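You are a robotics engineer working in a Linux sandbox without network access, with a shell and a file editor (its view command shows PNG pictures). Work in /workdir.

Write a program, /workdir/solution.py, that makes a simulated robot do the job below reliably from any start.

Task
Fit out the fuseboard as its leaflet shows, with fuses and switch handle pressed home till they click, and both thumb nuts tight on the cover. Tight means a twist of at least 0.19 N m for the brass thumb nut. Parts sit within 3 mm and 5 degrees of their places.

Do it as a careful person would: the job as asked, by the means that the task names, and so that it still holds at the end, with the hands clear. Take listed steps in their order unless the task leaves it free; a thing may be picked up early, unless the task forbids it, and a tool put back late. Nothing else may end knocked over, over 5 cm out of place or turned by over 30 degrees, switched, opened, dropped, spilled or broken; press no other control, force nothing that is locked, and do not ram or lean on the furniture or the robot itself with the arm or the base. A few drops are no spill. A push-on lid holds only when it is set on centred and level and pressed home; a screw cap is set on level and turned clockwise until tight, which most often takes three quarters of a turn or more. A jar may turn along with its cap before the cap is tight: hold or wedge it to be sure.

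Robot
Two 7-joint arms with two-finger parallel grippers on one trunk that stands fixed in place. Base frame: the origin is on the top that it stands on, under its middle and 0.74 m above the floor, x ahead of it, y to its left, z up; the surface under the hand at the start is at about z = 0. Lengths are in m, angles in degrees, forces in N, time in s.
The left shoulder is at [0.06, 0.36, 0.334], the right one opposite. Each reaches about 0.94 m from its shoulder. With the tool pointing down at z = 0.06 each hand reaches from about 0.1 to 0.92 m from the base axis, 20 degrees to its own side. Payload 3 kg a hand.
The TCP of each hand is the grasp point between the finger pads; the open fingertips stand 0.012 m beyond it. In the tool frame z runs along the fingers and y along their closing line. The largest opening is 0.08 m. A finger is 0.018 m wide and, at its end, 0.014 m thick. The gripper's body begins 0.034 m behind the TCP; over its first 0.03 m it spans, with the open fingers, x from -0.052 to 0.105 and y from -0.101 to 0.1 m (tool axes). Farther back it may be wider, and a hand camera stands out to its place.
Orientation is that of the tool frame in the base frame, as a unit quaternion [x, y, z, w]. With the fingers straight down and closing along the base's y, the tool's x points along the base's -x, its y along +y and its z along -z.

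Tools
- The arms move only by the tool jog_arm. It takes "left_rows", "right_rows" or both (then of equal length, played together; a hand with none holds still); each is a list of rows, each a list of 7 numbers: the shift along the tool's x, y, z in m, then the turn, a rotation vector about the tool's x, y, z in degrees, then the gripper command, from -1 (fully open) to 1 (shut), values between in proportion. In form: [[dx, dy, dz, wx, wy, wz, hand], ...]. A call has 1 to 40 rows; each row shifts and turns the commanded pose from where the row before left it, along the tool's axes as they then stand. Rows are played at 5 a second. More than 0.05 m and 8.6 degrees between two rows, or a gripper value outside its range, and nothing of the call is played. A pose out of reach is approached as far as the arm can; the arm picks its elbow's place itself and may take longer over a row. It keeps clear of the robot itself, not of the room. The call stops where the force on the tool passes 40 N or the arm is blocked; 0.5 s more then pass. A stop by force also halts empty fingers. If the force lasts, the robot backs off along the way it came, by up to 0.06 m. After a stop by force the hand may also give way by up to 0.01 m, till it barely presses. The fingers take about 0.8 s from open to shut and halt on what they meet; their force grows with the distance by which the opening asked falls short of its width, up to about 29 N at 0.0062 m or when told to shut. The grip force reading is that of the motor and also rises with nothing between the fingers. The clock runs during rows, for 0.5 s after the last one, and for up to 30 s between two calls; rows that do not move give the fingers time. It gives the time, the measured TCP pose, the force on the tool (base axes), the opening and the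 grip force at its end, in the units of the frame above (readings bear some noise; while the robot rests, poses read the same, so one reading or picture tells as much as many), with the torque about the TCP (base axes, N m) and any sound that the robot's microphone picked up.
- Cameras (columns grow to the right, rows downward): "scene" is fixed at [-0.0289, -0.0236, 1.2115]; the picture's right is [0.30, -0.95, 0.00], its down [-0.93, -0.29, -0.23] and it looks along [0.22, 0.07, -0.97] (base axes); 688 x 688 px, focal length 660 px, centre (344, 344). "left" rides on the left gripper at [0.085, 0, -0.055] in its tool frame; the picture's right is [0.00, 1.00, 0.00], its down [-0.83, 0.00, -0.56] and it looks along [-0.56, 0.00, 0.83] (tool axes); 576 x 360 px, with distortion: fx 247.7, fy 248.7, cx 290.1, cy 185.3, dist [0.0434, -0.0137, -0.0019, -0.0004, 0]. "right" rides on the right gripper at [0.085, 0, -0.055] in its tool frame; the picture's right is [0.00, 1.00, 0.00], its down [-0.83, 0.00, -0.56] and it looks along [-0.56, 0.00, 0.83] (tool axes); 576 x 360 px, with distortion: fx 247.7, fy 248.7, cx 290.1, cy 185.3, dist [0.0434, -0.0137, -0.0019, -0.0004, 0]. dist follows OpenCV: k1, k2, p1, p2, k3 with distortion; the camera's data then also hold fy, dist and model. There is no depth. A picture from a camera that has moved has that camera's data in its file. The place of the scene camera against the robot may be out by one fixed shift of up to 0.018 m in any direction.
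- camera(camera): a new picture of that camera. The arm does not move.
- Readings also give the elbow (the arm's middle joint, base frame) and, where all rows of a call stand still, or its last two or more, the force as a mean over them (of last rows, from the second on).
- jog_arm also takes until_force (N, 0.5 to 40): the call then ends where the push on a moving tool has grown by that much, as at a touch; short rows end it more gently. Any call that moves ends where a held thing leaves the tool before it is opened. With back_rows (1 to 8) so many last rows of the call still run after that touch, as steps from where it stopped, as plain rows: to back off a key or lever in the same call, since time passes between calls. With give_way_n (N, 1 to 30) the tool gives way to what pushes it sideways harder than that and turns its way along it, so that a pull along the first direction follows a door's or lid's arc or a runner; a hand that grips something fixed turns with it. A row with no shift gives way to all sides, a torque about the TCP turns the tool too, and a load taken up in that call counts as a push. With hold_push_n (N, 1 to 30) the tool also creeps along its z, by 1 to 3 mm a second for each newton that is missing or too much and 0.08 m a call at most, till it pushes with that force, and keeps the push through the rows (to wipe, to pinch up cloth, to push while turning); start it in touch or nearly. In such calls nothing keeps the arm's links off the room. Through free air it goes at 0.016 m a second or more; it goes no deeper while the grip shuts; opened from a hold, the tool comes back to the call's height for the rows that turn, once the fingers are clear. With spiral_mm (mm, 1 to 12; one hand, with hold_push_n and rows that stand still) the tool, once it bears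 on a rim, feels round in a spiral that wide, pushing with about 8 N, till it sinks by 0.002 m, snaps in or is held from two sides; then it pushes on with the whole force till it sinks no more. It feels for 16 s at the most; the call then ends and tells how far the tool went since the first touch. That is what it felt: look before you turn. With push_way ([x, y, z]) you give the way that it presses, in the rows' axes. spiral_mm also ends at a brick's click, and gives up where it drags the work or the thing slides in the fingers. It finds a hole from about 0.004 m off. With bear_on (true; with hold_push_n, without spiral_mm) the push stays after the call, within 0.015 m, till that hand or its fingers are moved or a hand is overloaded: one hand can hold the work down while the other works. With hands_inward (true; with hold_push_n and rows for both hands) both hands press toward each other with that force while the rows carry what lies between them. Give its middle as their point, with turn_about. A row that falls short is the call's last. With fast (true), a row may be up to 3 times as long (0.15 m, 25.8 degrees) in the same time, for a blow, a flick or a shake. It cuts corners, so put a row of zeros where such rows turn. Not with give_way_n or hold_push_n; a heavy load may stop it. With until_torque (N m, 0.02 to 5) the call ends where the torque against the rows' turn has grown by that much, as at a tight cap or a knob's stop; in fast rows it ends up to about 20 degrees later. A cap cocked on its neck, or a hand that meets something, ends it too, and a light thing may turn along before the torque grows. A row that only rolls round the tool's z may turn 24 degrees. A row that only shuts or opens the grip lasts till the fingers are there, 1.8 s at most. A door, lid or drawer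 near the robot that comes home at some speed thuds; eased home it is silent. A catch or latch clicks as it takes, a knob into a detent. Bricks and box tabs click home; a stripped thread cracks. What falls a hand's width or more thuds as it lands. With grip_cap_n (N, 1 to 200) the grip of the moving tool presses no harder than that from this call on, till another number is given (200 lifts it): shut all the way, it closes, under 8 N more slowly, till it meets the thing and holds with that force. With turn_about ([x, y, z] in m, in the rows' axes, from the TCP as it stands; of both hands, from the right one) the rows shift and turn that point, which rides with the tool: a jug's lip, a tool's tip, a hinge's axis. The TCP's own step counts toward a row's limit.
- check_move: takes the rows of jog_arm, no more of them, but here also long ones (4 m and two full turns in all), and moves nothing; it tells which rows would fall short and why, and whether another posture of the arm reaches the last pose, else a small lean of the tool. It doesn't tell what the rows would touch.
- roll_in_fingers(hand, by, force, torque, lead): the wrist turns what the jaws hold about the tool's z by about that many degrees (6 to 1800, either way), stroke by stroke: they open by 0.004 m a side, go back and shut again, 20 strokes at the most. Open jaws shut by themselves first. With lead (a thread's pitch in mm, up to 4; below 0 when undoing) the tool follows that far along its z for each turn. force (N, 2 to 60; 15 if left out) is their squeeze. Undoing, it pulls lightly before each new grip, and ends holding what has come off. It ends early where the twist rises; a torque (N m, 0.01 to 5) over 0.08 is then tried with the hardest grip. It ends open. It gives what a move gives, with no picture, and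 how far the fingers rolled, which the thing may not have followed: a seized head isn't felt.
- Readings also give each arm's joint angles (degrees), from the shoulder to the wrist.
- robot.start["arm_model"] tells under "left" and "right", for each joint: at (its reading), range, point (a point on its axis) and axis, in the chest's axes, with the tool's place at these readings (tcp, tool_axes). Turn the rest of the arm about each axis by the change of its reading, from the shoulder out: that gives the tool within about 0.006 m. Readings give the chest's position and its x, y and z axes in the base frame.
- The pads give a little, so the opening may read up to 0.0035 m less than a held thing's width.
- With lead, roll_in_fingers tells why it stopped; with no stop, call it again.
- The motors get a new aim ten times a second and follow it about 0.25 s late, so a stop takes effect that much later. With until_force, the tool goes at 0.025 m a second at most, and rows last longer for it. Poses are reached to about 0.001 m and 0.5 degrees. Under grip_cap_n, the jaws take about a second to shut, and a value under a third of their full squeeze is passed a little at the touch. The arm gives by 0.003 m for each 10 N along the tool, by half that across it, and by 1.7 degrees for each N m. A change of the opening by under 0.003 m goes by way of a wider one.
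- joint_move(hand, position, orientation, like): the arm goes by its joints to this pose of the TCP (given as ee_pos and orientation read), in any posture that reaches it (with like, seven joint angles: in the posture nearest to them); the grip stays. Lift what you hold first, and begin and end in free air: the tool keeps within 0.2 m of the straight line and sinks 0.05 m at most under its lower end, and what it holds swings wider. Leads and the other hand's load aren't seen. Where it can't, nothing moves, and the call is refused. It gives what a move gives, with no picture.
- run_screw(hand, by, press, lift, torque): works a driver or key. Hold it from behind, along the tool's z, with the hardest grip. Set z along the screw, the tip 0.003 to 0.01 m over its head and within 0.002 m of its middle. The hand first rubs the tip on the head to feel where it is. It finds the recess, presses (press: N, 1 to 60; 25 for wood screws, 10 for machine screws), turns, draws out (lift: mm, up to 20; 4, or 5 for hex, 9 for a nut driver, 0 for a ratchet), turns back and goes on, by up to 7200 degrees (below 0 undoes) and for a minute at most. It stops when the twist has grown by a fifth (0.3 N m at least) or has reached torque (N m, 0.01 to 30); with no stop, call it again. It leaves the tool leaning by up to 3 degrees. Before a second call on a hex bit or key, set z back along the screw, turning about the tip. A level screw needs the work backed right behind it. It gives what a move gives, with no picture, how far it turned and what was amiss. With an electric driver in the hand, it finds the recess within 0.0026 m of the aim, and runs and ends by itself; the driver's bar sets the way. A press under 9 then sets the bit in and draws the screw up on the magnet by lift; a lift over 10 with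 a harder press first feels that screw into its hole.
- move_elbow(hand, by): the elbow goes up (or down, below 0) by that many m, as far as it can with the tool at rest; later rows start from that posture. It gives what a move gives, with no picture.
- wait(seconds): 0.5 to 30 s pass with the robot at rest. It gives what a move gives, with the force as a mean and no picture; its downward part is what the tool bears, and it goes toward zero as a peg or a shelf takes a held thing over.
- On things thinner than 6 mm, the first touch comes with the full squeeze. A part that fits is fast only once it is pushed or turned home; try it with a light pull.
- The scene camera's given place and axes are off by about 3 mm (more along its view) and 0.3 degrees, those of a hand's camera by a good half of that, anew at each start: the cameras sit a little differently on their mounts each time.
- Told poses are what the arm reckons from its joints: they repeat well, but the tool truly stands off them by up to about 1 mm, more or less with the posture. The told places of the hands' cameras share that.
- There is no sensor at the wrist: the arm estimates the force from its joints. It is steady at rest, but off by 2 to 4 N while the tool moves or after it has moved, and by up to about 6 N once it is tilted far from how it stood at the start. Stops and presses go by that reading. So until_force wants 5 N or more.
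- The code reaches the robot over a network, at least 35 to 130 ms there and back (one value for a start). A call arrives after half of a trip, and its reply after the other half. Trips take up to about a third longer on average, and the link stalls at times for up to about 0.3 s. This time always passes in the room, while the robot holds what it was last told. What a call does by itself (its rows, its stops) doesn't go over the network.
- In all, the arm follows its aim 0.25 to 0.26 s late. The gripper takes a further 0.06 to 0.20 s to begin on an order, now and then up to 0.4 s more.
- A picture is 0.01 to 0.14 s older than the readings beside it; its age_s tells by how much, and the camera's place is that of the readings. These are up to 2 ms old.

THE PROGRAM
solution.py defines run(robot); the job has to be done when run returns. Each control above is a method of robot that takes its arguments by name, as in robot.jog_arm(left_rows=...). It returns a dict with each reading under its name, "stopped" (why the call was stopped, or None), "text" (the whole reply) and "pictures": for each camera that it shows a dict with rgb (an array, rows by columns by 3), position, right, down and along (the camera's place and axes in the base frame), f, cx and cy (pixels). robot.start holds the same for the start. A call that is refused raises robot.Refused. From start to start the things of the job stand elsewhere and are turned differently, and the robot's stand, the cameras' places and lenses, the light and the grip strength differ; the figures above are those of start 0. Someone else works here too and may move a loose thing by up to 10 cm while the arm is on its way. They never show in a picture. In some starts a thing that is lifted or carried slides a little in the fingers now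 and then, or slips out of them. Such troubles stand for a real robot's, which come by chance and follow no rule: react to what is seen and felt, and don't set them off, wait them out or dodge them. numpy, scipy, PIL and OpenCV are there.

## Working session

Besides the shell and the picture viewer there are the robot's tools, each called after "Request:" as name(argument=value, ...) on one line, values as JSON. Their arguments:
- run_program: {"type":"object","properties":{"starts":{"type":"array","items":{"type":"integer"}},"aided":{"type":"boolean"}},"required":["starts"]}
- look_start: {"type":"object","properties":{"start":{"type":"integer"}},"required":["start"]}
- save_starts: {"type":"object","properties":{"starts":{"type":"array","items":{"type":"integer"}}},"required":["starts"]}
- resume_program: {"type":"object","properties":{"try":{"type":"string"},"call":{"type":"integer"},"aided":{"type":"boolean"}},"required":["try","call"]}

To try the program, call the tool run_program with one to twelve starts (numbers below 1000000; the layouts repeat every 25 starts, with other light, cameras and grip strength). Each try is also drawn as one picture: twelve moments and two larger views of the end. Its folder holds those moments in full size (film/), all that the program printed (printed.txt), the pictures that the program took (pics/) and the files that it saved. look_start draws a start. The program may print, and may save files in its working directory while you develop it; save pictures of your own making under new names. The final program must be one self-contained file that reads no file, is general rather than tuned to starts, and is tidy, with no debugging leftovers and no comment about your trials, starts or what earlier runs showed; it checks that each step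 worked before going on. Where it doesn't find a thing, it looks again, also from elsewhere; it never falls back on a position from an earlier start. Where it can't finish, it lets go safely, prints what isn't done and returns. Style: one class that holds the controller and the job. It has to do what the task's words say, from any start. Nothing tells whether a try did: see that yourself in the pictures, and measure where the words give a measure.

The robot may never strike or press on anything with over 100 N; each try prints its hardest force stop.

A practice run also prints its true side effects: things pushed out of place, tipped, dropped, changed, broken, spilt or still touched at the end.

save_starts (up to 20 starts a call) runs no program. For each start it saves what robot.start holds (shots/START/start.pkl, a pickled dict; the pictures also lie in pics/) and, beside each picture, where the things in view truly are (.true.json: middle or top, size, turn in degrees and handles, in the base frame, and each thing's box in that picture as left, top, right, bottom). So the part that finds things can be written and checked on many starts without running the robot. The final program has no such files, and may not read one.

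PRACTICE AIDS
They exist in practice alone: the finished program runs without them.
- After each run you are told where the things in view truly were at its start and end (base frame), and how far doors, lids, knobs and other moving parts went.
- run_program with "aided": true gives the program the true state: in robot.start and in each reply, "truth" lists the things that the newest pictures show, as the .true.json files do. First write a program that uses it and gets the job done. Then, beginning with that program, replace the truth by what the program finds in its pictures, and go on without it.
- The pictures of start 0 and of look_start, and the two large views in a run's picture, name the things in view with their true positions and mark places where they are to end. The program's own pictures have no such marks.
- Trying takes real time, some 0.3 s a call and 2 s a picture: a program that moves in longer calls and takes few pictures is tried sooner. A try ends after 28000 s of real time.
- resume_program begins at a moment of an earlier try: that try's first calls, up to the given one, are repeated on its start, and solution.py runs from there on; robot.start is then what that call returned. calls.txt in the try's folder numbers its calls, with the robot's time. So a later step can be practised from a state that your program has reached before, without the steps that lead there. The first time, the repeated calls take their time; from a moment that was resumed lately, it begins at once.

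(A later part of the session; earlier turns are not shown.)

```bash
cd /workdir && sed -n 1600,1920p solution.py
```

```text
    def release(self, hand):
        """Takes the load off the fingers and opens them."""
        self.glide(hand, self.tool(hand))
        self.grip(hand, self.width(hand) + 0.012)
        self.forget_load(hand)

    def forget_load(self, hand):
        if self.loads[hand] is not None:
            self.loads[hand].hold = self.loads[hand] = None

    def measure_load(self, hand):
        """Measures how the load sits in the fingers now, and gives the picture."""
        view, thing = self.look(hand), self.loads[hand]
        slide, thing.score = slide_in_fingers(view, thing)
        if not np.allclose(slide, np.eye(4)):
            thing.hold = fit_hold(view, thing.shape, slide @ thing.hold)
        view.screens = np.concatenate([view.screens, moved(self.tool(hand), self.load_boxes(hand))])
        return view

    def measure_board(self, view):
        """The board's pose as this picture has it, with the arm's own error; None where it doesn't seem to be there.

        The cover hides the board while it is in the hand; the last measure holds then.
        """
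        if self.cover.hold is not None:
            return self.board.pose
        board, screens = self.board, boxes_of(self.known(self.board, self.cover))
        pose = fit_edges([view], board.shape, board.pose, [1.5, 1.5, 1, 0.15, 0.15, 0.4], screens, (5, 4, 3, 2, 2))
        board.score = edge_match(view, outline(view, board.shape, pose, screens))
        return pose if board.score > self.least_board_match and abs(pose[2, 3]) < 4 * MM else None

    def set_down(self, hand, targets):
        """Stands the load on the table at one of the targets; False where it is still in the fingers."""
        thing = self.loads[hand]
        way = self.way_to(hand, targets, 0.03)
        if way is None:
            return not self.holding(hand)
        for height in (0.03, -0.5 * MM):
            self.measure_load(hand)
            place = way.target @ inverse(thing.hold)
            if clearance(moved(place, hand_boxes(self.width(hand) + 0.012)), self.obstacles(hand)) < 1 * MM:
                place = raised(way.pose, -apply(way.pose @ thing.hold, thing.shape.corners)[:, 2].min())
            self.glide(hand, raised(place, height), **({} if height > 0 else {"step": 0.003, "until_force": 8}))
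            if not self.holding(hand):
                self.withdraw(hand, way)
                return True
        self.release(hand)
        thing.pose = way.target
        if thing is self.cover:
            self.glide(hand, self.aims[hand] @ shift(z=-0.035), step=0.01)
        self.glide(hand, raised(self.aims[hand], 0.04), step=0.01)
        self.glide(hand, way.hover)
        self.observe([self.look(hand)])
        return True

    def put_aside(self, hand):
        """Stands the load on any free spot, as nearly the way it hangs as it can lie; else on what is under it."""
        thing = self.loads[hand]
        hanging = self.tool(hand) @ thing.hold
        for rest in sorted(thing.shape.rests, key=lambda rest: -rest[2, :3] @ hanging[2, :3]):
            for spot in self.free_spots(thing, hanging[:3, 3]):
                if self.set_down(hand, self.targets_on(thing, spot, rest)):
                    return
        above = self.aims[hand]
        self.glide(hand, raised(above, -above[2, 3]), step=0.01, until_force=7)
        self.release(hand)
        self.lose(thing, self.tool(hand)[:3, 3])
        self.glide(hand, above, step=0.015)

    def empty(self, hand):
        """Puts down what a hand still holds, and notes as lost what has slipped out of it."""
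        thing = self.loads[hand]
        if self.holding(hand):
            self.put_aside(hand)
        if self.loads[hand] is not None:
            print(f"The {thing.paint} {thing.kind} slipped out of the fingers.")
            self.forget_load(hand)
            self.lose(thing, self.tool(hand)[:3, 3])

    def feel_for_seat(self, hand, force):
        """Lets the robot feel round with the load till it sinks, and then push it down with this force."""
        self.note(self.robot.jog_arm(**{hand + "_rows": [[0] * 6 + [self.command(hand)]] * 3}, hold_push_n=force,
                                     spiral_mm=3, push_way=(-self.tool(hand)[2, :3]).tolist()))
        self.aims[hand] = self.tool(hand)

    def press_home(self, hand, goal, clicks):
        """Lowers the load into its seat, where the tool is at the goal; True once it is home."""
        def offset():
            return ((self.tool(hand) - goal) @ hold)[:3, 3]

        def is_home():
            return self.clicked if clicks else offset()[2] < 2.4 * MM and np.linalg.norm(offset()) < 6 * MM

        hold, self.clicked = self.loads[hand].hold, False
        self.glide(hand, raised(goal, -1.5 * MM), step=0.003, until_force=7)
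        if self.holding(hand) and not is_home() and offset()[2] > (4.5 if clicks else 2.4) * MM:
            self.feel_for_seat(hand, 18 if clicks else 9)
        for force in (13, 19, 25, 28) if clicks else (10,):
            if self.holding(hand) and not is_home() and np.linalg.norm(offset()) < 6 * MM:
                self.glide(hand, shift(*offset()) @ raised(goal, -force * GIVE), step=0.002)
        return self.holding(hand) and is_home()

    def insert(self, hand, seat):
        """Fits the load into its seat and lets go of it; False where that didn't come off."""
        thing = self.loads[hand]
        _, entry, clicks = SEATS[thing.kind]
        way = self.way_to(hand, self.targets_at(thing, seat), (entry + 8) * MM)
        if way is None:
            return False
        fitted = inverse(self.board.pose) @ way.target
        for attempt in range(5):
            if not self.holding(hand):
                break
            board = self.measure_board(self.measure_load(hand))
            if board is None:
                break
            self.move_board(board)
            goal = board @ fitted @ inverse(thing.hold)
            if clearance(moved(goal, hand_boxes(self.width(hand))), boxes_of(self.known())) < 0.5 * MM:
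                break
            if attempt == 0:
                self.glide(hand, raised(goal, min(0.07, self.aims[hand][2, 3] - goal[2, 3])),
                           raised(goal, (entry + 8) * MM), step=0.02)
            elif self.glide(hand, raised(goal, (entry + 2) * MM)) and self.press_home(hand, goal, clicks):
                self.release(hand)
                self.glide(hand, raised(self.aims[hand], 0.045), step=0.015)
                seated = self.is_seated(hand, thing, fitted) and (self.clicked or not clicks)
                thing.seat = fitted if seated else None
                self.withdraw(hand, way)
                return seated
            else:
                self.glide(hand, raised(self.aims[hand], (goal - self.aims[hand])[2, 3] + (entry + 8) * MM), step=0.008)
        self.withdraw(hand, way)
        return False

    def is_seated(self, hand, thing, fitted):
        """Looks whether a thing that was just let go of sits in its place, and notes where it is."""
        view = self.look(hand)
        board = self.measure_board(view)
        expected = (self.board.pose if board is None else board) @ fitted
        screens = boxes_of(self.known(self.board))
        pose = fit_edges([view], thing.shape, expected, [1.5, 1.5, 1.5, 1.5, 1.5, 1.5 if thing.shape.spin else 0.01],
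                         screens, (5, 4, 3, 2, 2))
        thing.score = agreement([view], thing, pose, screens)[0]
        seated = thing.score > 0.15 and apart(pose, expected) < 7 * MM
        thing.pose = self.board.pose @ fitted if seated else pose
        if not seated and thing.score < GOOD_MATCH:
            self.lose(thing, pose[:3, 3])
        return seated

    def find_board_again(self, hand):
        """Looks for the board from high up; if it hasn't moved, poorer pictures of it will do from now on."""
        board, before = self.board, self.board.pose
        self.grip(hand, 0.0)
        views = [view for swing in (-50, 50) for view in self.look_down(hand, centre_of(board), 0.45, swing)]
        if views:
            self.find_large(views, board)
        old, new = (agreement(views, board, pose, NOTHING)[0] for pose in (before, board.pose))
        if new < old + 0.03 or apart(before, board.pose) > 0.15:
            self.move_board(before)
            self.least_board_match *= 0.6

    # ---- the steps

    def carry_out(self, plan, seat):
        """Fetches a part and seats it or sets it down, as planned; True where it has been seated."""
        hand, thing = plan.hand, plan.thing
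        if self.fetch(thing, plan):
            if not plan.direct:
                self.set_down(hand, plan.target[None])
            elif self.insert(hand, seat) or self.holding(hand) and self.insert(hand, seat):
                return True
        would_not_fit = plan.direct and self.holding(hand)
        self.empty(hand)
        if would_not_fit:
            self.find_board_again(hand)
        return False

    def install(self, kind, x):
        """Brings a loose part of the right colour into its seat at x on the board, and gives the part."""
        paint, seat, dead_ends = self.paint_for(kind, x), seat_for(kind, x), 0
        wanted = [thing for thing in self.things if (thing.kind, thing.paint) == (kind, paint) and thing.seat is None]
        self.failed.clear()
        for _ in range(20):
            self.search(wanted)
            found = [thing for thing in wanted if thing.pose is not None]
            plan = self.plan_next_move(sorted(found, key=lambda thing: lean(thing.pose) > 20), seat)
            if plan is None:
                dead_ends += 1
                if dead_ends == 3:
                    break
                for thing in found:
                    self.lose(thing, centre_of(thing))
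                self.failed.clear()
            elif self.carry_out(plan, seat):
                return plan.thing
        raise RuntimeError(f"the {paint} {kind} can't be seated")

    def reach_for_nut(self, nut):
        """Brings a hand above a nut on its stud; gives the hand, its way down and how far it can roll each way.

        A hand that has failed to get a nut tight gives way to the other one.
        """
        ways, swings = [], np.arange(12.0, 109, 12)
        for hand, yaw in product(HANDS, np.arange(0.0, 360, 30)):
            pose, obstacles = pointing_down((*nut.pose[:2, 3], NUT_GRIP), yaw), self.obstacles(hand, nut)
            way = self.descent(hand, pose, 0.03, NUT_OPENING, NOTHING, obstacles)
            if way:
                rolled = way.lowest + np.radians(np.outer(np.outer(swings, [1, -1]), np.arange(7) == 6))
                low, high = self.arms[hand].limits[6] + [0.3, -0.3]
                free = (self.room(hand, rolled, NUT_OPENING, NOTHING, obstacles) > 3 * MM)
                free &= (low < rolled[:, 6]) & (rolled[:, 6] < high)
                swing = 12 * np.cumprod(free.reshape(-1, 2).all(1)).sum()
                if swing:
                    cost = way.cost + 108 / swing + 0.3 * self.is_parked(hand) + 20 * self.failures[hand]
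                    ways.append((cost, hand, way, swing))
        for _, hand, way, swing in sorted(ways, key=lambda entry: entry[0]):
            self.make_way_for(hand)
            self.grip(hand, NUT_OPENING)
            sweep_poses = [way.pose @ turn("z", degrees) for degrees in (-swing, 0, swing)]
            if self.travel(hand, way.posture) and self.in_reach(hand, [way.low, way.pose, *sweep_poses]):
                return hand, way, swing
        raise RuntimeError("a thumb nut is out of reach")

    def feels_tight(self, hand):
        """Shuts the open fingers on the nut and turns it slowly; True where the twist rises to that of a tight nut."""
        self.openings[hand], steps = 0.0, (0, 6, 6, 6, 6)
        rows = [[0] * 5 + [step, self.command(hand)] for step in steps]
        self.jog(hand, rows, self.aims[hand] @ turn("z", sum(steps)), until_torque=NUT_TWIST)
        return "the torque grew" in str(self.readings["stopped"])

    def tighten(self, nut):
        """Runs a nut down its stud stroke by stroke, till the fingers slip round it and its twist is felt twice."""
        for _ in range(3):
            hand, way, swing = self.reach_for_nut(nut)
            self.glide(hand, way.low)
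            board = self.measure_board(self.look(hand))
            if board is not None:
                break
            self.withdraw(hand, way)
            self.find_board_again(hand)
        else:
            raise RuntimeError("the fuseboard can't be made out")
        self.move_board(board)
        middle, felt = frame(way.pose[:3, :3], (*(board @ nut.seat)[:2, 3], NUT_GRIP)), 0
        self.glide(hand, middle, step=0.01, until_force=9, grip_cap_n=NUT_SQUEEZE)
        most = max(nut.turned, NUT_TURNS) + 1050
        while felt < 2 and nut.seat is not None and nut.turned < most:
            if not self.roll(hand, NUT_OPENING, middle, -swing):
                self.glide(hand, middle @ turn("z", -swing))
            felt += nut.turned > NUT_TURNS and self.feels_tight(hand)
            self.roll(hand, 0.0, middle, swing)
            nut.turned += 2 * swing
            if abs(self.width(hand) - nut.shape.size[0]) > 4 * MM:
                self.lose(nut, middle[:3, 3])
        self.roll(hand, NUT_OPENING, middle, 0)
        self.withdraw(hand, way)
        self.failures[hand] += felt < 2 and nut.seat is not None
        return felt == 2 and nut.seat is not None

    def fasten(self, x):
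        """Sets a nut on the stud at x and tightens it; True once it is tight."""
        for _ in range(4):
            on_stud = [thing for thing in self.things
                       if thing.seat is not None and apart(thing.seat, seat_for("nut", x)) < 1 * MM]
            if self.tighten(on_stud[0] if on_stud else self.install("nut", x)):
                return True
        return False

    def free_nuts(self):
        """Shifts to a free spot each nut that couldn't be got at any more with the cover on."""
        seat = seat_for("nut", STUDS[1])
        for nut in [thing for thing in self.things if thing.kind == "nut"]:
            self.failed.clear()
            for _ in range(4):
                self.search([nut])
                lying, self.cover.pose = self.cover.pose, self.board.pose @ seat_for(*STEPS["the cover"])
                hemmed_in = self.plan_next_move([nut], seat) is None
                self.cover.pose = lying
                plan = self.plan_next_move([nut], seat, stages=[2]) if hemmed_in else None
                if plan is None:
                    break
                self.carry_out(plan, seat)

    def work(self):
        """Does the job step by step; a step stays on the list till it is seen or felt to be done."""
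        if not self.colours:
            self.survey()
        for name, (kind, x) in list(self.to_do.items()):
            if kind == "cover":
                self.free_nuts()
            if self.fasten(x) if kind == "nut" else self.install(kind, x):
                del self.to_do[name]

    def stand_clear(self):
        """Puts down whatever is still in the fingers and takes both arms out to the sides."""
        for hand in HANDS:
            self.empty(hand)
            self.grip(hand, self.width(hand) + 0.012)
        for hand in HANDS * 2:
            self.park(hand)


def run(robot):
    fitter = Fitter(robot)
    for _ in range(2):
        for phase in (fitter.work, fitter.stand_clear):
            try:
                phase()
            except Exception as trouble:
                print(f"Held up: {trouble}")
        if not fitter.to_do:
            print("The fuseboard is fitted out.")
            return
    print("Not done: " + ", ".join(fitter.to_do) + ".")
```

Request:
run_program(starts=[102,104,105,109,111])

```text
start 102: the program ran to its end; ended at 1180 s after 679 calls; force stops 0; side effects: none; picture: runs/043_start102/film.png
truly, at the start (base frame, m): spare fuseboard middle [0.335, -0.2, 0.06], turned -90.0 degrees; red fuse shield middle [0.485, -0.464, 0.008], turned 8.0 degrees; blue fuse shield middle [0.347, -0.431, 0.008], turned 91.0 degrees; white fuse shield middle [0.236, -0.602, 0.008], turned -77.0 degrees; green fuse shield middle [0.226, -0.499, 0.008], turned 49.0 degrees; white fuse shield middle [0.48, -0.322, 0.008], turned 44.0 degrees; yellow fuse shield middle [0.523, -0.583, 0.008], turned 38.0 degrees; clear fuse cover middle [0.401, 0.14, 0.033], turned -90.0 degrees; red fuse carrier middle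 [0.278, 0.314, 0.02], turned -27.0 degrees; blue fuse carrier middle [0.198, -0.039, 0.02], turned -133.0 degrees; white fuse carrier middle [0.466, -0.159, 0.02], turned 89.0 degrees; green fuse carrier middle [0.508, 0.055, 0.02], turned 27.0 degrees; white fuse carrier middle [0.207, 0.079, 0.02], turned -161.0 degrees; yellow fuse carrier middle [0.346, 0.109, 0.022], turned 111.0 degrees; main switch handle middle [0.356, -0.548, 0.012], turned -129.0 degrees; brass thumb nut middle [0.431, -0.451, 0.007], turned -36.0 degrees
truly, at the end (base frame, m): spare fuseboard middle [0.334, -0.199, 0.06], turned -90.0 degrees; red fuse shield middle [0.335, -0.089, 0.066], turned 90.0 degrees; blue fuse shield middle [0.335, -0.121, 0.066], turned 90.0 degrees; white fuse shield middle [0.335, -0.216, 0.066], turned 90.0 degrees; green fuse shield middle [0.335, -0.185, 0.066], turned 90.0 degrees; white fuse shield middle [0.335, -0.153, 0.066], turned -90.0 degrees; yellow fuse shield middle [0.335, -0.249, 0.066], turned 90.0 degrees; clear fuse cover middle [0.335, -0.169, 0.091], turned -90.0 degrees; red fuse carrier middle [0.334, -0.089, 0.083], turned -91.0 degrees; blue fuse carrier middle [0.334, -0.121, 0.083], turned -90.0 degrees; white fuse carrier middle [0.334, -0.152, 0.083], turned 90.0 degrees; green fuse carrier middle [0.334, -0.185, 0.083], turned -90.0 degrees; white fuse carrier middle [0.334, -0.216, 0.083], turned 90.0 degrees; yellow fuse carrier middle [0.334, -0.249, 0.083], turned -90.0 degrees; main switch handle middle [0.334, -0.329, 0.082], turned 90.0 degrees; brass thumb nut middle [0.335, -0.059, 0.115], turned 23.0 degrees
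The white shield slipped out of the fingers.
The brass nut slipped out of the fingers.
The fuseboard is fitted out.

start 104: the program ran to its end; ended at 1013 s after 616 calls; force stops 0; side effects: none; picture: runs/043_start104/film.png
truly, at the start (base frame, m): spare fuseboard middle [0.288, -0.015, 0.06], turned -88.0 degrees; red fuse shield middle [0.477, -0.292, 0.008], turned -2.0 degrees; blue fuse shield middle [0.13, -0.107, 0.008], turned -57.0 degrees; white fuse shield middle [0.064, -0.198, 0.008], turned 176.0 degrees; green fuse shield middle [0.199, -0.277, 0.008], turned 74.0 degrees; white fuse shield middle [0.352, -0.3, 0.008], turned -1.0 degrees; yellow fuse shield middle [0.466, -0.026, 0.008], turned 109.0 degrees; clear fuse cover middle [0.512, 0.307, 0.033], turned -167.0 degrees; red fuse carrier middle [0.511, 0.431, 0.02], turned -23.0 degrees; blue fuse carrier middle [0.417, 0.085, 0.02], turned -25.0 degrees; white fuse carrier middle [0.347, 0.375, 0.02], turned -12.0 degrees; white fuse carrier middle [0.474, 0.194, 0.02], turned 68.0 degrees; yellow fuse carrier middle [0.32, 0.208, 0.02], turned 74.0 degrees; main switch handle middle [0.505, -0.374, 0.012], turned -5.0 degrees; brass thumb nut middle [0.353, -0.408, 0.007], turned -74.0 degrees; brass thumb nut middle [0.404, 0.006, 0.007], turned -134.0 degrees
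truly, at the end (base frame, m): spare fuseboard middle [0.287, -0.015, 0.06], turned -89.0 degrees; red fuse shield middle [0.286, 0.094, 0.066], turned 91.0 degrees; blue fuse shield middle [0.286, 0.063, 0.066], turned 91.0 degrees; white fuse shield middle [0.288, -0.033, 0.066], turned -89.0 degrees; green fuse shield middle [0.287, -0.001, 0.066], turned -89.0 degrees; white fuse shield middle [0.287, 0.03, 0.066], turned 91.0 degrees; yellow fuse shield middle [0.289, -0.065, 0.066], turned 91.0 degrees; clear fuse cover middle [0.287, 0.016, 0.091], turned 91.0 degrees; red fuse carrier middle [0.285, 0.095, 0.083], turned -89.0 degrees; blue fuse carrier middle [0.286, 0.062, 0.083], turned -89.0 degrees; white fuse carrier middle [0.288, -0.033, 0.083], turned -89.0 degrees; green fuse carrier middle [0.286, -0.001, 0.083], turned 91.0 degrees; white fuse carrier middle [0.286, 0.031, 0.083], turned 90.0 degrees; yellow fuse carrier middle [0.288, -0.063, 0.084], turned -89.0 degrees; main switch handle middle [0.29, -0.145, 0.082], turned 91.0 degrees; brass thumb nut middle [0.284, 0.125, 0.115], turned 170.0 degrees
The white carrier slipped out of the fingers.
The fuseboard is fitted out.

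start 105: the program ran to its end; ended at 1057 s after 620 calls; force stops 0; side effects: none; picture: runs/043_start105/film.png
truly, at the start (base frame, m): spare fuseboard middle [0.34, 0.115, 0.06], turned -90.0 degrees; red fuse shield middle [0.54, -0.304, 0.008], turned 103.0 degrees; blue fuse shield middle [0.498, -0.02, 0.008], turned 31.0 degrees; white fuse shield middle [0.49, -0.137, 0.008], turned -38.0 degrees; green fuse shield middle [0.229, -0.274, 0.008], turned -110.0 degrees; white fuse shield middle [0.557, -0.053, 0.008], turned -179.0 degrees; yellow fuse shield middle [0.205, 0.092, 0.008], turned 171.0 degrees; clear fuse cover middle [0.4, 0.44, 0.033], turned -90.0 degrees; red fuse carrier middle [0.189, 0.526, 0.02], turned -91.0 degrees; blue fuse carrier middle [0.255, 0.359, 0.011], turned -124.0 degrees; white fuse carrier middle [0.239, 0.478, 0.02], turned -78.0 degrees; green fuse carrier middle [0.549, 0.351, 0.02], turned 11.0 degrees; white fuse carrier middle [0.163, 0.581, 0.02], turned -53.0 degrees; yellow fuse carrier middle [0.513, 0.144, 0.02], turned 91.0 degrees; main switch handle middle [0.462, 0.079, 0.012], turned -20.0 degrees; brass thumb nut middle [0.176, -0.167, 0.007], turned 60.0 degrees
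truly, at the end (base frame, m): spare fuseboard middle [0.339, 0.116, 0.06], turned -91.0 degrees; white fuse shield middle [0.339, 0.098, 0.066], turned -91.0 degrees; green fuse shield middle [0.339, 0.13, 0.066], turned 89.0 degrees; yellow fuse shield middle [0.339, 0.066, 0.066], turned -91.0 degrees; clear fuse cover middle [0.34, 0.147, 0.09], turned 89.0 degrees; white fuse carrier middle [0.339, 0.098, 0.083], turned -91.0 degrees; green fuse carrier middle [0.339, 0.13, 0.083], turned -91.0 degrees; yellow fuse carrier middle [0.339, 0.066, 0.083], turned 89.0 degrees; main switch handle middle [0.338, -0.014, 0.082], turned -91.0 degrees; brass thumb nut middle [0.338, 0.036, 0.115], turned 155.0 degrees; white pizza box left lid wing middle [0.182, -0.962, 0.002], turned to 0.0 degrees (shut 90.0, open 0.0); white pizza box lid flap middle [0.29, -0.852, 0.002], turned to 0.0 degrees (shut 90.0, open 0.0); white pizza box lid middle [0.29, -0.965, 0.002], turned to 0.0 degrees (shut 90.0, open 0.0); white pizza box left back ear middle [0.172, -1.084, 0.002], turned to 0.0 degrees (shut 90.0, open 0.0); white pizza box right lid wing middle [0.398, -0.962, 0.002], turned to 0.0 degrees (shut 90.0, open 0.0); white pizza box back wall middle [0.29, -1.083, 0.002], turned to -0.0 degrees (shut 90.0, open 0.0)
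truly, parts that move: white pizza box left lid wing turns from 90 (shut) to 0 (open) degrees: 0 at the start, 0 to 0 on the way, 0 at the end; white pizza box lid flap turns from 90 (shut) to 0 (open) degrees: 0 at the start, 0 to 0 on the way, 0 at the end; white pizza box lid turns from 90 (shut) to 0 (open) degrees: 0 at the start, 0 to 0 on the way, 0 at the end; white pizza box left back ear turns from 90 (shut) to 0 (open) degrees: 0 at the start, 0 to 0 on the way, 0 at the end; white pizza box right lid wing turns from 90 (shut) to 0 (open) degrees: 0 at the start, 0 to 0 on the way, 0 at the end; white pizza box back wall turns from 90 (shut) to 0 (open) degrees: -0 at the start, -0 to -0 on the way, -0 at the end
The fuseboard is fitted out.

start 109: the program ran to its end; ended at 1408 s after 759 calls; force stops 0; side effects: none; picture: runs/043_start109/film.png
truly, at the start (base frame, m): spare fuseboard middle [0.309, 0.183, 0.06], turned -96.0 degrees; red fuse shield middle [0.606, -0.072, 0.008], turned -92.0 degrees; blue fuse shield middle [0.462, -0.068, 0.008], turned 0.0 degrees; white fuse shield middle [0.613, -0.144, 0.008], turned 68.0 degrees; white fuse shield middle [0.493, 0.21, 0.008], turned 4.0 degrees; yellow fuse shield middle [0.116, -0.066, 0.008], turned 30.0 degrees; clear fuse cover middle [0.403, 0.564, 0.033], turned -89.0 degrees; red fuse carrier middle [0.261, 0.429, 0.011], turned -140.0 degrees; blue fuse carrier middle [0.598, 0.513, 0.02], turned -54.0 degrees; white fuse carrier middle [0.099, 0.618, 0.02], turned -39.0 degrees; green fuse carrier middle [0.16, 0.741, 0.02], turned 53.0 degrees; white fuse carrier middle [0.235, 0.578, 0.02], turned 59.0 degrees; yellow fuse carrier middle [0.506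, 0.365, 0.02], turned 113.0 degrees; main switch handle middle [0.456, 0.027, 0.012], turned -25.0 degrees; brass thumb nut middle [0.501, 0.077, 0.007], turned 138.0 degrees; brass thumb nut middle [0.375, -0.087, 0.007], turned 39.0 degrees
truly, at the end (base frame, m): spare fuseboard middle [0.307, 0.188, 0.06], turned -97.0 degrees; red fuse shield middle [0.321, 0.298, 0.066], turned -97.0 degrees; blue fuse shield middle [0.318, 0.266, 0.066], turned -97.0 degrees; white fuse shield middle [0.313, 0.233, 0.066], turned 84.0 degrees; green fuse shield middle [0.31, 0.201, 0.066], turned 84.0 degrees; white fuse shield middle [0.306, 0.17, 0.066], turned -97.0 degrees; yellow fuse shield middle [0.302, 0.139, 0.066], turned 83.0 degrees; clear fuse cover middle [0.311, 0.219, 0.09], turned 83.0 degrees; red fuse carrier middle [0.321, 0.297, 0.083], turned 83.0 degrees; blue fuse carrier middle [0.317, 0.266, 0.083], turned -97.0 degrees; white fuse carrier middle [0.313, 0.233, 0.083], turned 83.0 degrees; green fuse carrier middle [0.309, 0.202, 0.083], turned -97.0 degrees; white fuse carrier middle [0.306, 0.17, 0.083], turned -97.0 degrees; yellow fuse carrier middle [0.301, 0.138, 0.083], turned 84.0 degrees; main switch handle middle [0.292, 0.059, 0.082], turned -97.0 degrees; brass thumb nut middle [0.324, 0.327, 0.115], turned 151.0 degrees
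Not done: the first thumb nut.

start 111: the program ran to its end; ended at 1270 s after 816 calls; force stops 2, the hardest at 50 N; side effects: none; picture: runs/043_start111/film.png
truly, at the start (base frame, m): spare fuseboard middle [0.331, -0.125, 0.06], turned -91.0 degrees; red fuse shield middle [0.437, -0.42, 0.008], turned -15.0 degrees; white fuse shield middle [0.126, -0.113, 0.008], turned 85.0 degrees; green fuse shield middle [0.558, -0.42, 0.008], turned 78.0 degrees; white fuse shield middle [0.511, -0.095, 0.008], turned 139.0 degrees; yellow fuse shield middle [0.438, -0.613, 0.008], turned -41.0 degrees; clear fuse cover middle [0.459, 0.217, 0.033], turned -93.0 degrees; red fuse carrier middle [0.177, 0.442, 0.02], turned -149.0 degrees; blue fuse carrier middle [0.425, 0.418, 0.02], turned -153.0 degrees; white fuse carrier middle [0.161, -0.031, 0.02], turned 143.0 degrees; green fuse carrier middle [0.274, 0.133, 0.028], turned 82.0 degrees; white fuse carrier middle [0.133, 0.2, 0.02], turned -138.0 degrees; yellow fuse carrier middle [0.195, 0.307, 0.02], turned -99.0 degrees; main switch handle middle [0.486, -0.243, 0.012], turned -6.0 degrees; brass thumb nut middle [0.443, -0.199, 0.007], turned 133.0 degrees; brass thumb nut middle [0.449, -0.293, 0.007], turned 162.0 degrees
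truly, at the end (base frame, m): spare fuseboard middle [0.331, -0.125, 0.06], turned -91.0 degrees; red fuse shield middle [0.333, -0.015, 0.066], turned 89.0 degrees; blue fuse shield middle [0.332, -0.047, 0.066], turned 89.0 degrees; white fuse shield middle [0.33, -0.144, 0.066], turned 89.0 degrees; green fuse shield middle [0.331, -0.111, 0.066], turned 89.0 degrees; white fuse shield middle [0.331, -0.08, 0.066], turned 89.0 degrees; yellow fuse shield middle [0.329, -0.176, 0.066], turned 89.0 degrees; clear fuse cover middle [0.331, -0.096, 0.091], turned -91.0 degrees; red fuse carrier middle [0.333, -0.016, 0.083], turned -91.0 degrees; blue fuse carrier middle [0.332, -0.047, 0.083], turned 90.0 degrees; white fuse carrier middle [0.331, -0.079, 0.083], turned -90.0 degrees; green fuse carrier middle [0.33, -0.111, 0.083], turned 89.0 degrees; white fuse carrier middle [0.33, -0.143, 0.083], turned -91.0 degrees; yellow fuse carrier middle [0.33, -0.175, 0.083], turned -92.0 degrees; main switch handle middle [0.328, -0.255, 0.082], turned 89.0 degrees; brass thumb nut middle [0.333, 0.015, 0.121], turned 142.0 degrees
Held up: no brass nut is to be seen
Held up: no brass nut is to be seen
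Not done: the first thumb nut, the second thumb nut.
```

```bash
cd /workdir; ls runs/043_start109 runs/043_start111; ls runs/043_start109/pics | wc -l; tail -260 runs/043_start109/calls.txt | cut -c1-170 | head -130
```

```text
runs/043_start109:
calls.txt
film
film.png
pics
printed.txt
solution.py

runs/043_start111:
calls.txt
film
film.png
pics
printed.txt
solution.py
280
500 815.3 s jog_arm
501 818.7 s jog_arm
502 822.1 s jog_arm
503 825.5 s jog_arm
504 829.1 s jog_arm
505 832.4 s jog_arm
506 835.8 s jog_arm
507 839.0 s jog_arm
508 842.4 s jog_arm
509 845.9 s jog_arm
510 849.3 s jog_arm
511 851.1 s jog_arm
512 853.9 s jog_arm
513 857.4 s jog_arm
514 859.8 s jog_arm
515 863.4 s jog_arm
516 867.7 s jog_arm
517 869.2 s jog_arm
518 872.3 s jog_arm
519 875.5 s jog_arm
520 877.5 s jog_arm
521 880.5 s jog_arm
522 884.7 s jog_arm
523 887.2 s jog_arm
524 891.0 s jog_arm
525 894.2 s jog_arm
526 895.6 s jog_arm
527 897.7 s jog_arm
528 898.8 s joint_move
529 898.9 s check_move
530 899.9 s jog_arm
531 900.0 s camera
532 902.0 s jog_arm
533 904.2 s jog_arm
534 906.4 s jog_arm
535 909.3 s jog_arm
536 912.9 s jog_arm
537 915.2 s jog_arm
538 918.0 s jog_arm
539 921.4 s jog_arm
540 923.8 s jog_arm
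541 926.7 s jog_arm
542 930.1 s jog_arm
543 932.3 s jog_arm
544 935.1 s jog_arm
545 938.5 s jog_arm
546 940.8 s jog_arm
547 943.6 s jog_arm
548 946.0 s jog_arm
549 947.2 s jog_arm
550 948.5 s jog_arm
551 949.6 s joint_move
552 949.8 s check_move
553 950.8 s jog_arm
554 950.9 s camera
555 952.8 s jog_arm
556 955.0 s jog_arm
557 957.0 s jog_arm
558 960.0 s jog_arm
559 964.2 s jog_arm
560 966.0 s jog_arm
561 968.9 s jog_arm
562 972.3 s jog_arm
563 974.1 s jog_arm
564 976.9 s jog_arm
565 980.4 s jog_arm
566 982.2 s jog_arm
567 985.2 s jog_arm
568 988.6 s jog_arm
569 990.6 s jog_arm
570 993.5 s jog_arm
571 995.9 s jog_arm
572 997.3 s jog_arm
573 998.6 s jog_arm
574 999.7 s joint_move
575 999.9 s check_move
576 1000.9 s jog_arm
577 1001.0 s camera
578 1002.9 s jog_arm
579 1005.1 s jog_arm
580 1007.0 s jog_arm
581 1009.9 s jog_arm
582 1013.4 s jog_arm
583 1015.2 s jog_arm
584 1018.0 s jog_arm
585 1021.4 s jog_arm
586 1024.2 s jog_arm
587 1027.2 s jog_arm
588 1031.4 s jog_arm
589 1033.2 s jog_arm
590 1036.0 s jog_arm
591 1039.4 s jog_arm
592 1041.5 s jog_arm
593 1044.3 s jog_arm
594 1046.7 s jog_arm
595 1047.9 s jog_arm
596 1053.8 s joint_move
597 1056.6 s joint_move
598 1057.8 s jog_arm
599 1060.4 s joint_move
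600 1063.0 s joint_move
601 1063.1 s check_move
602 1063.2 s camera
603 1064.9 s jog_arm
604 1065.0 s camera
605 1067.2 s jog_arm
606 1068.5 s jog_arm
607 1068.6 s camera
608 1069.6 s jog_arm
609 1071.5 s jog_arm
610 1073.8 s joint_move
611 1073.9 s check_move
612 1074.0 s camera
613 1075.6 s jog_arm
614 1075.7 s camera
615 1076.7 s jog_arm
616 1078.2 s jog_arm
617 1079.0 s jog_arm
618 1080.0 s jog_arm
619 1081.4 s jog_arm
620 1081.5 s camera
621 1082.7 s jog_arm
622 1084.6 s jog_arm
623 1085.6 s joint_move
624 1085.7 s check_move
625 1086.7 s jog_arm
626 1086.8 s camera
627 1088.7 s jog_arm
628 1091.0 s jog_arm
629 1094.2 s jog_arm
```

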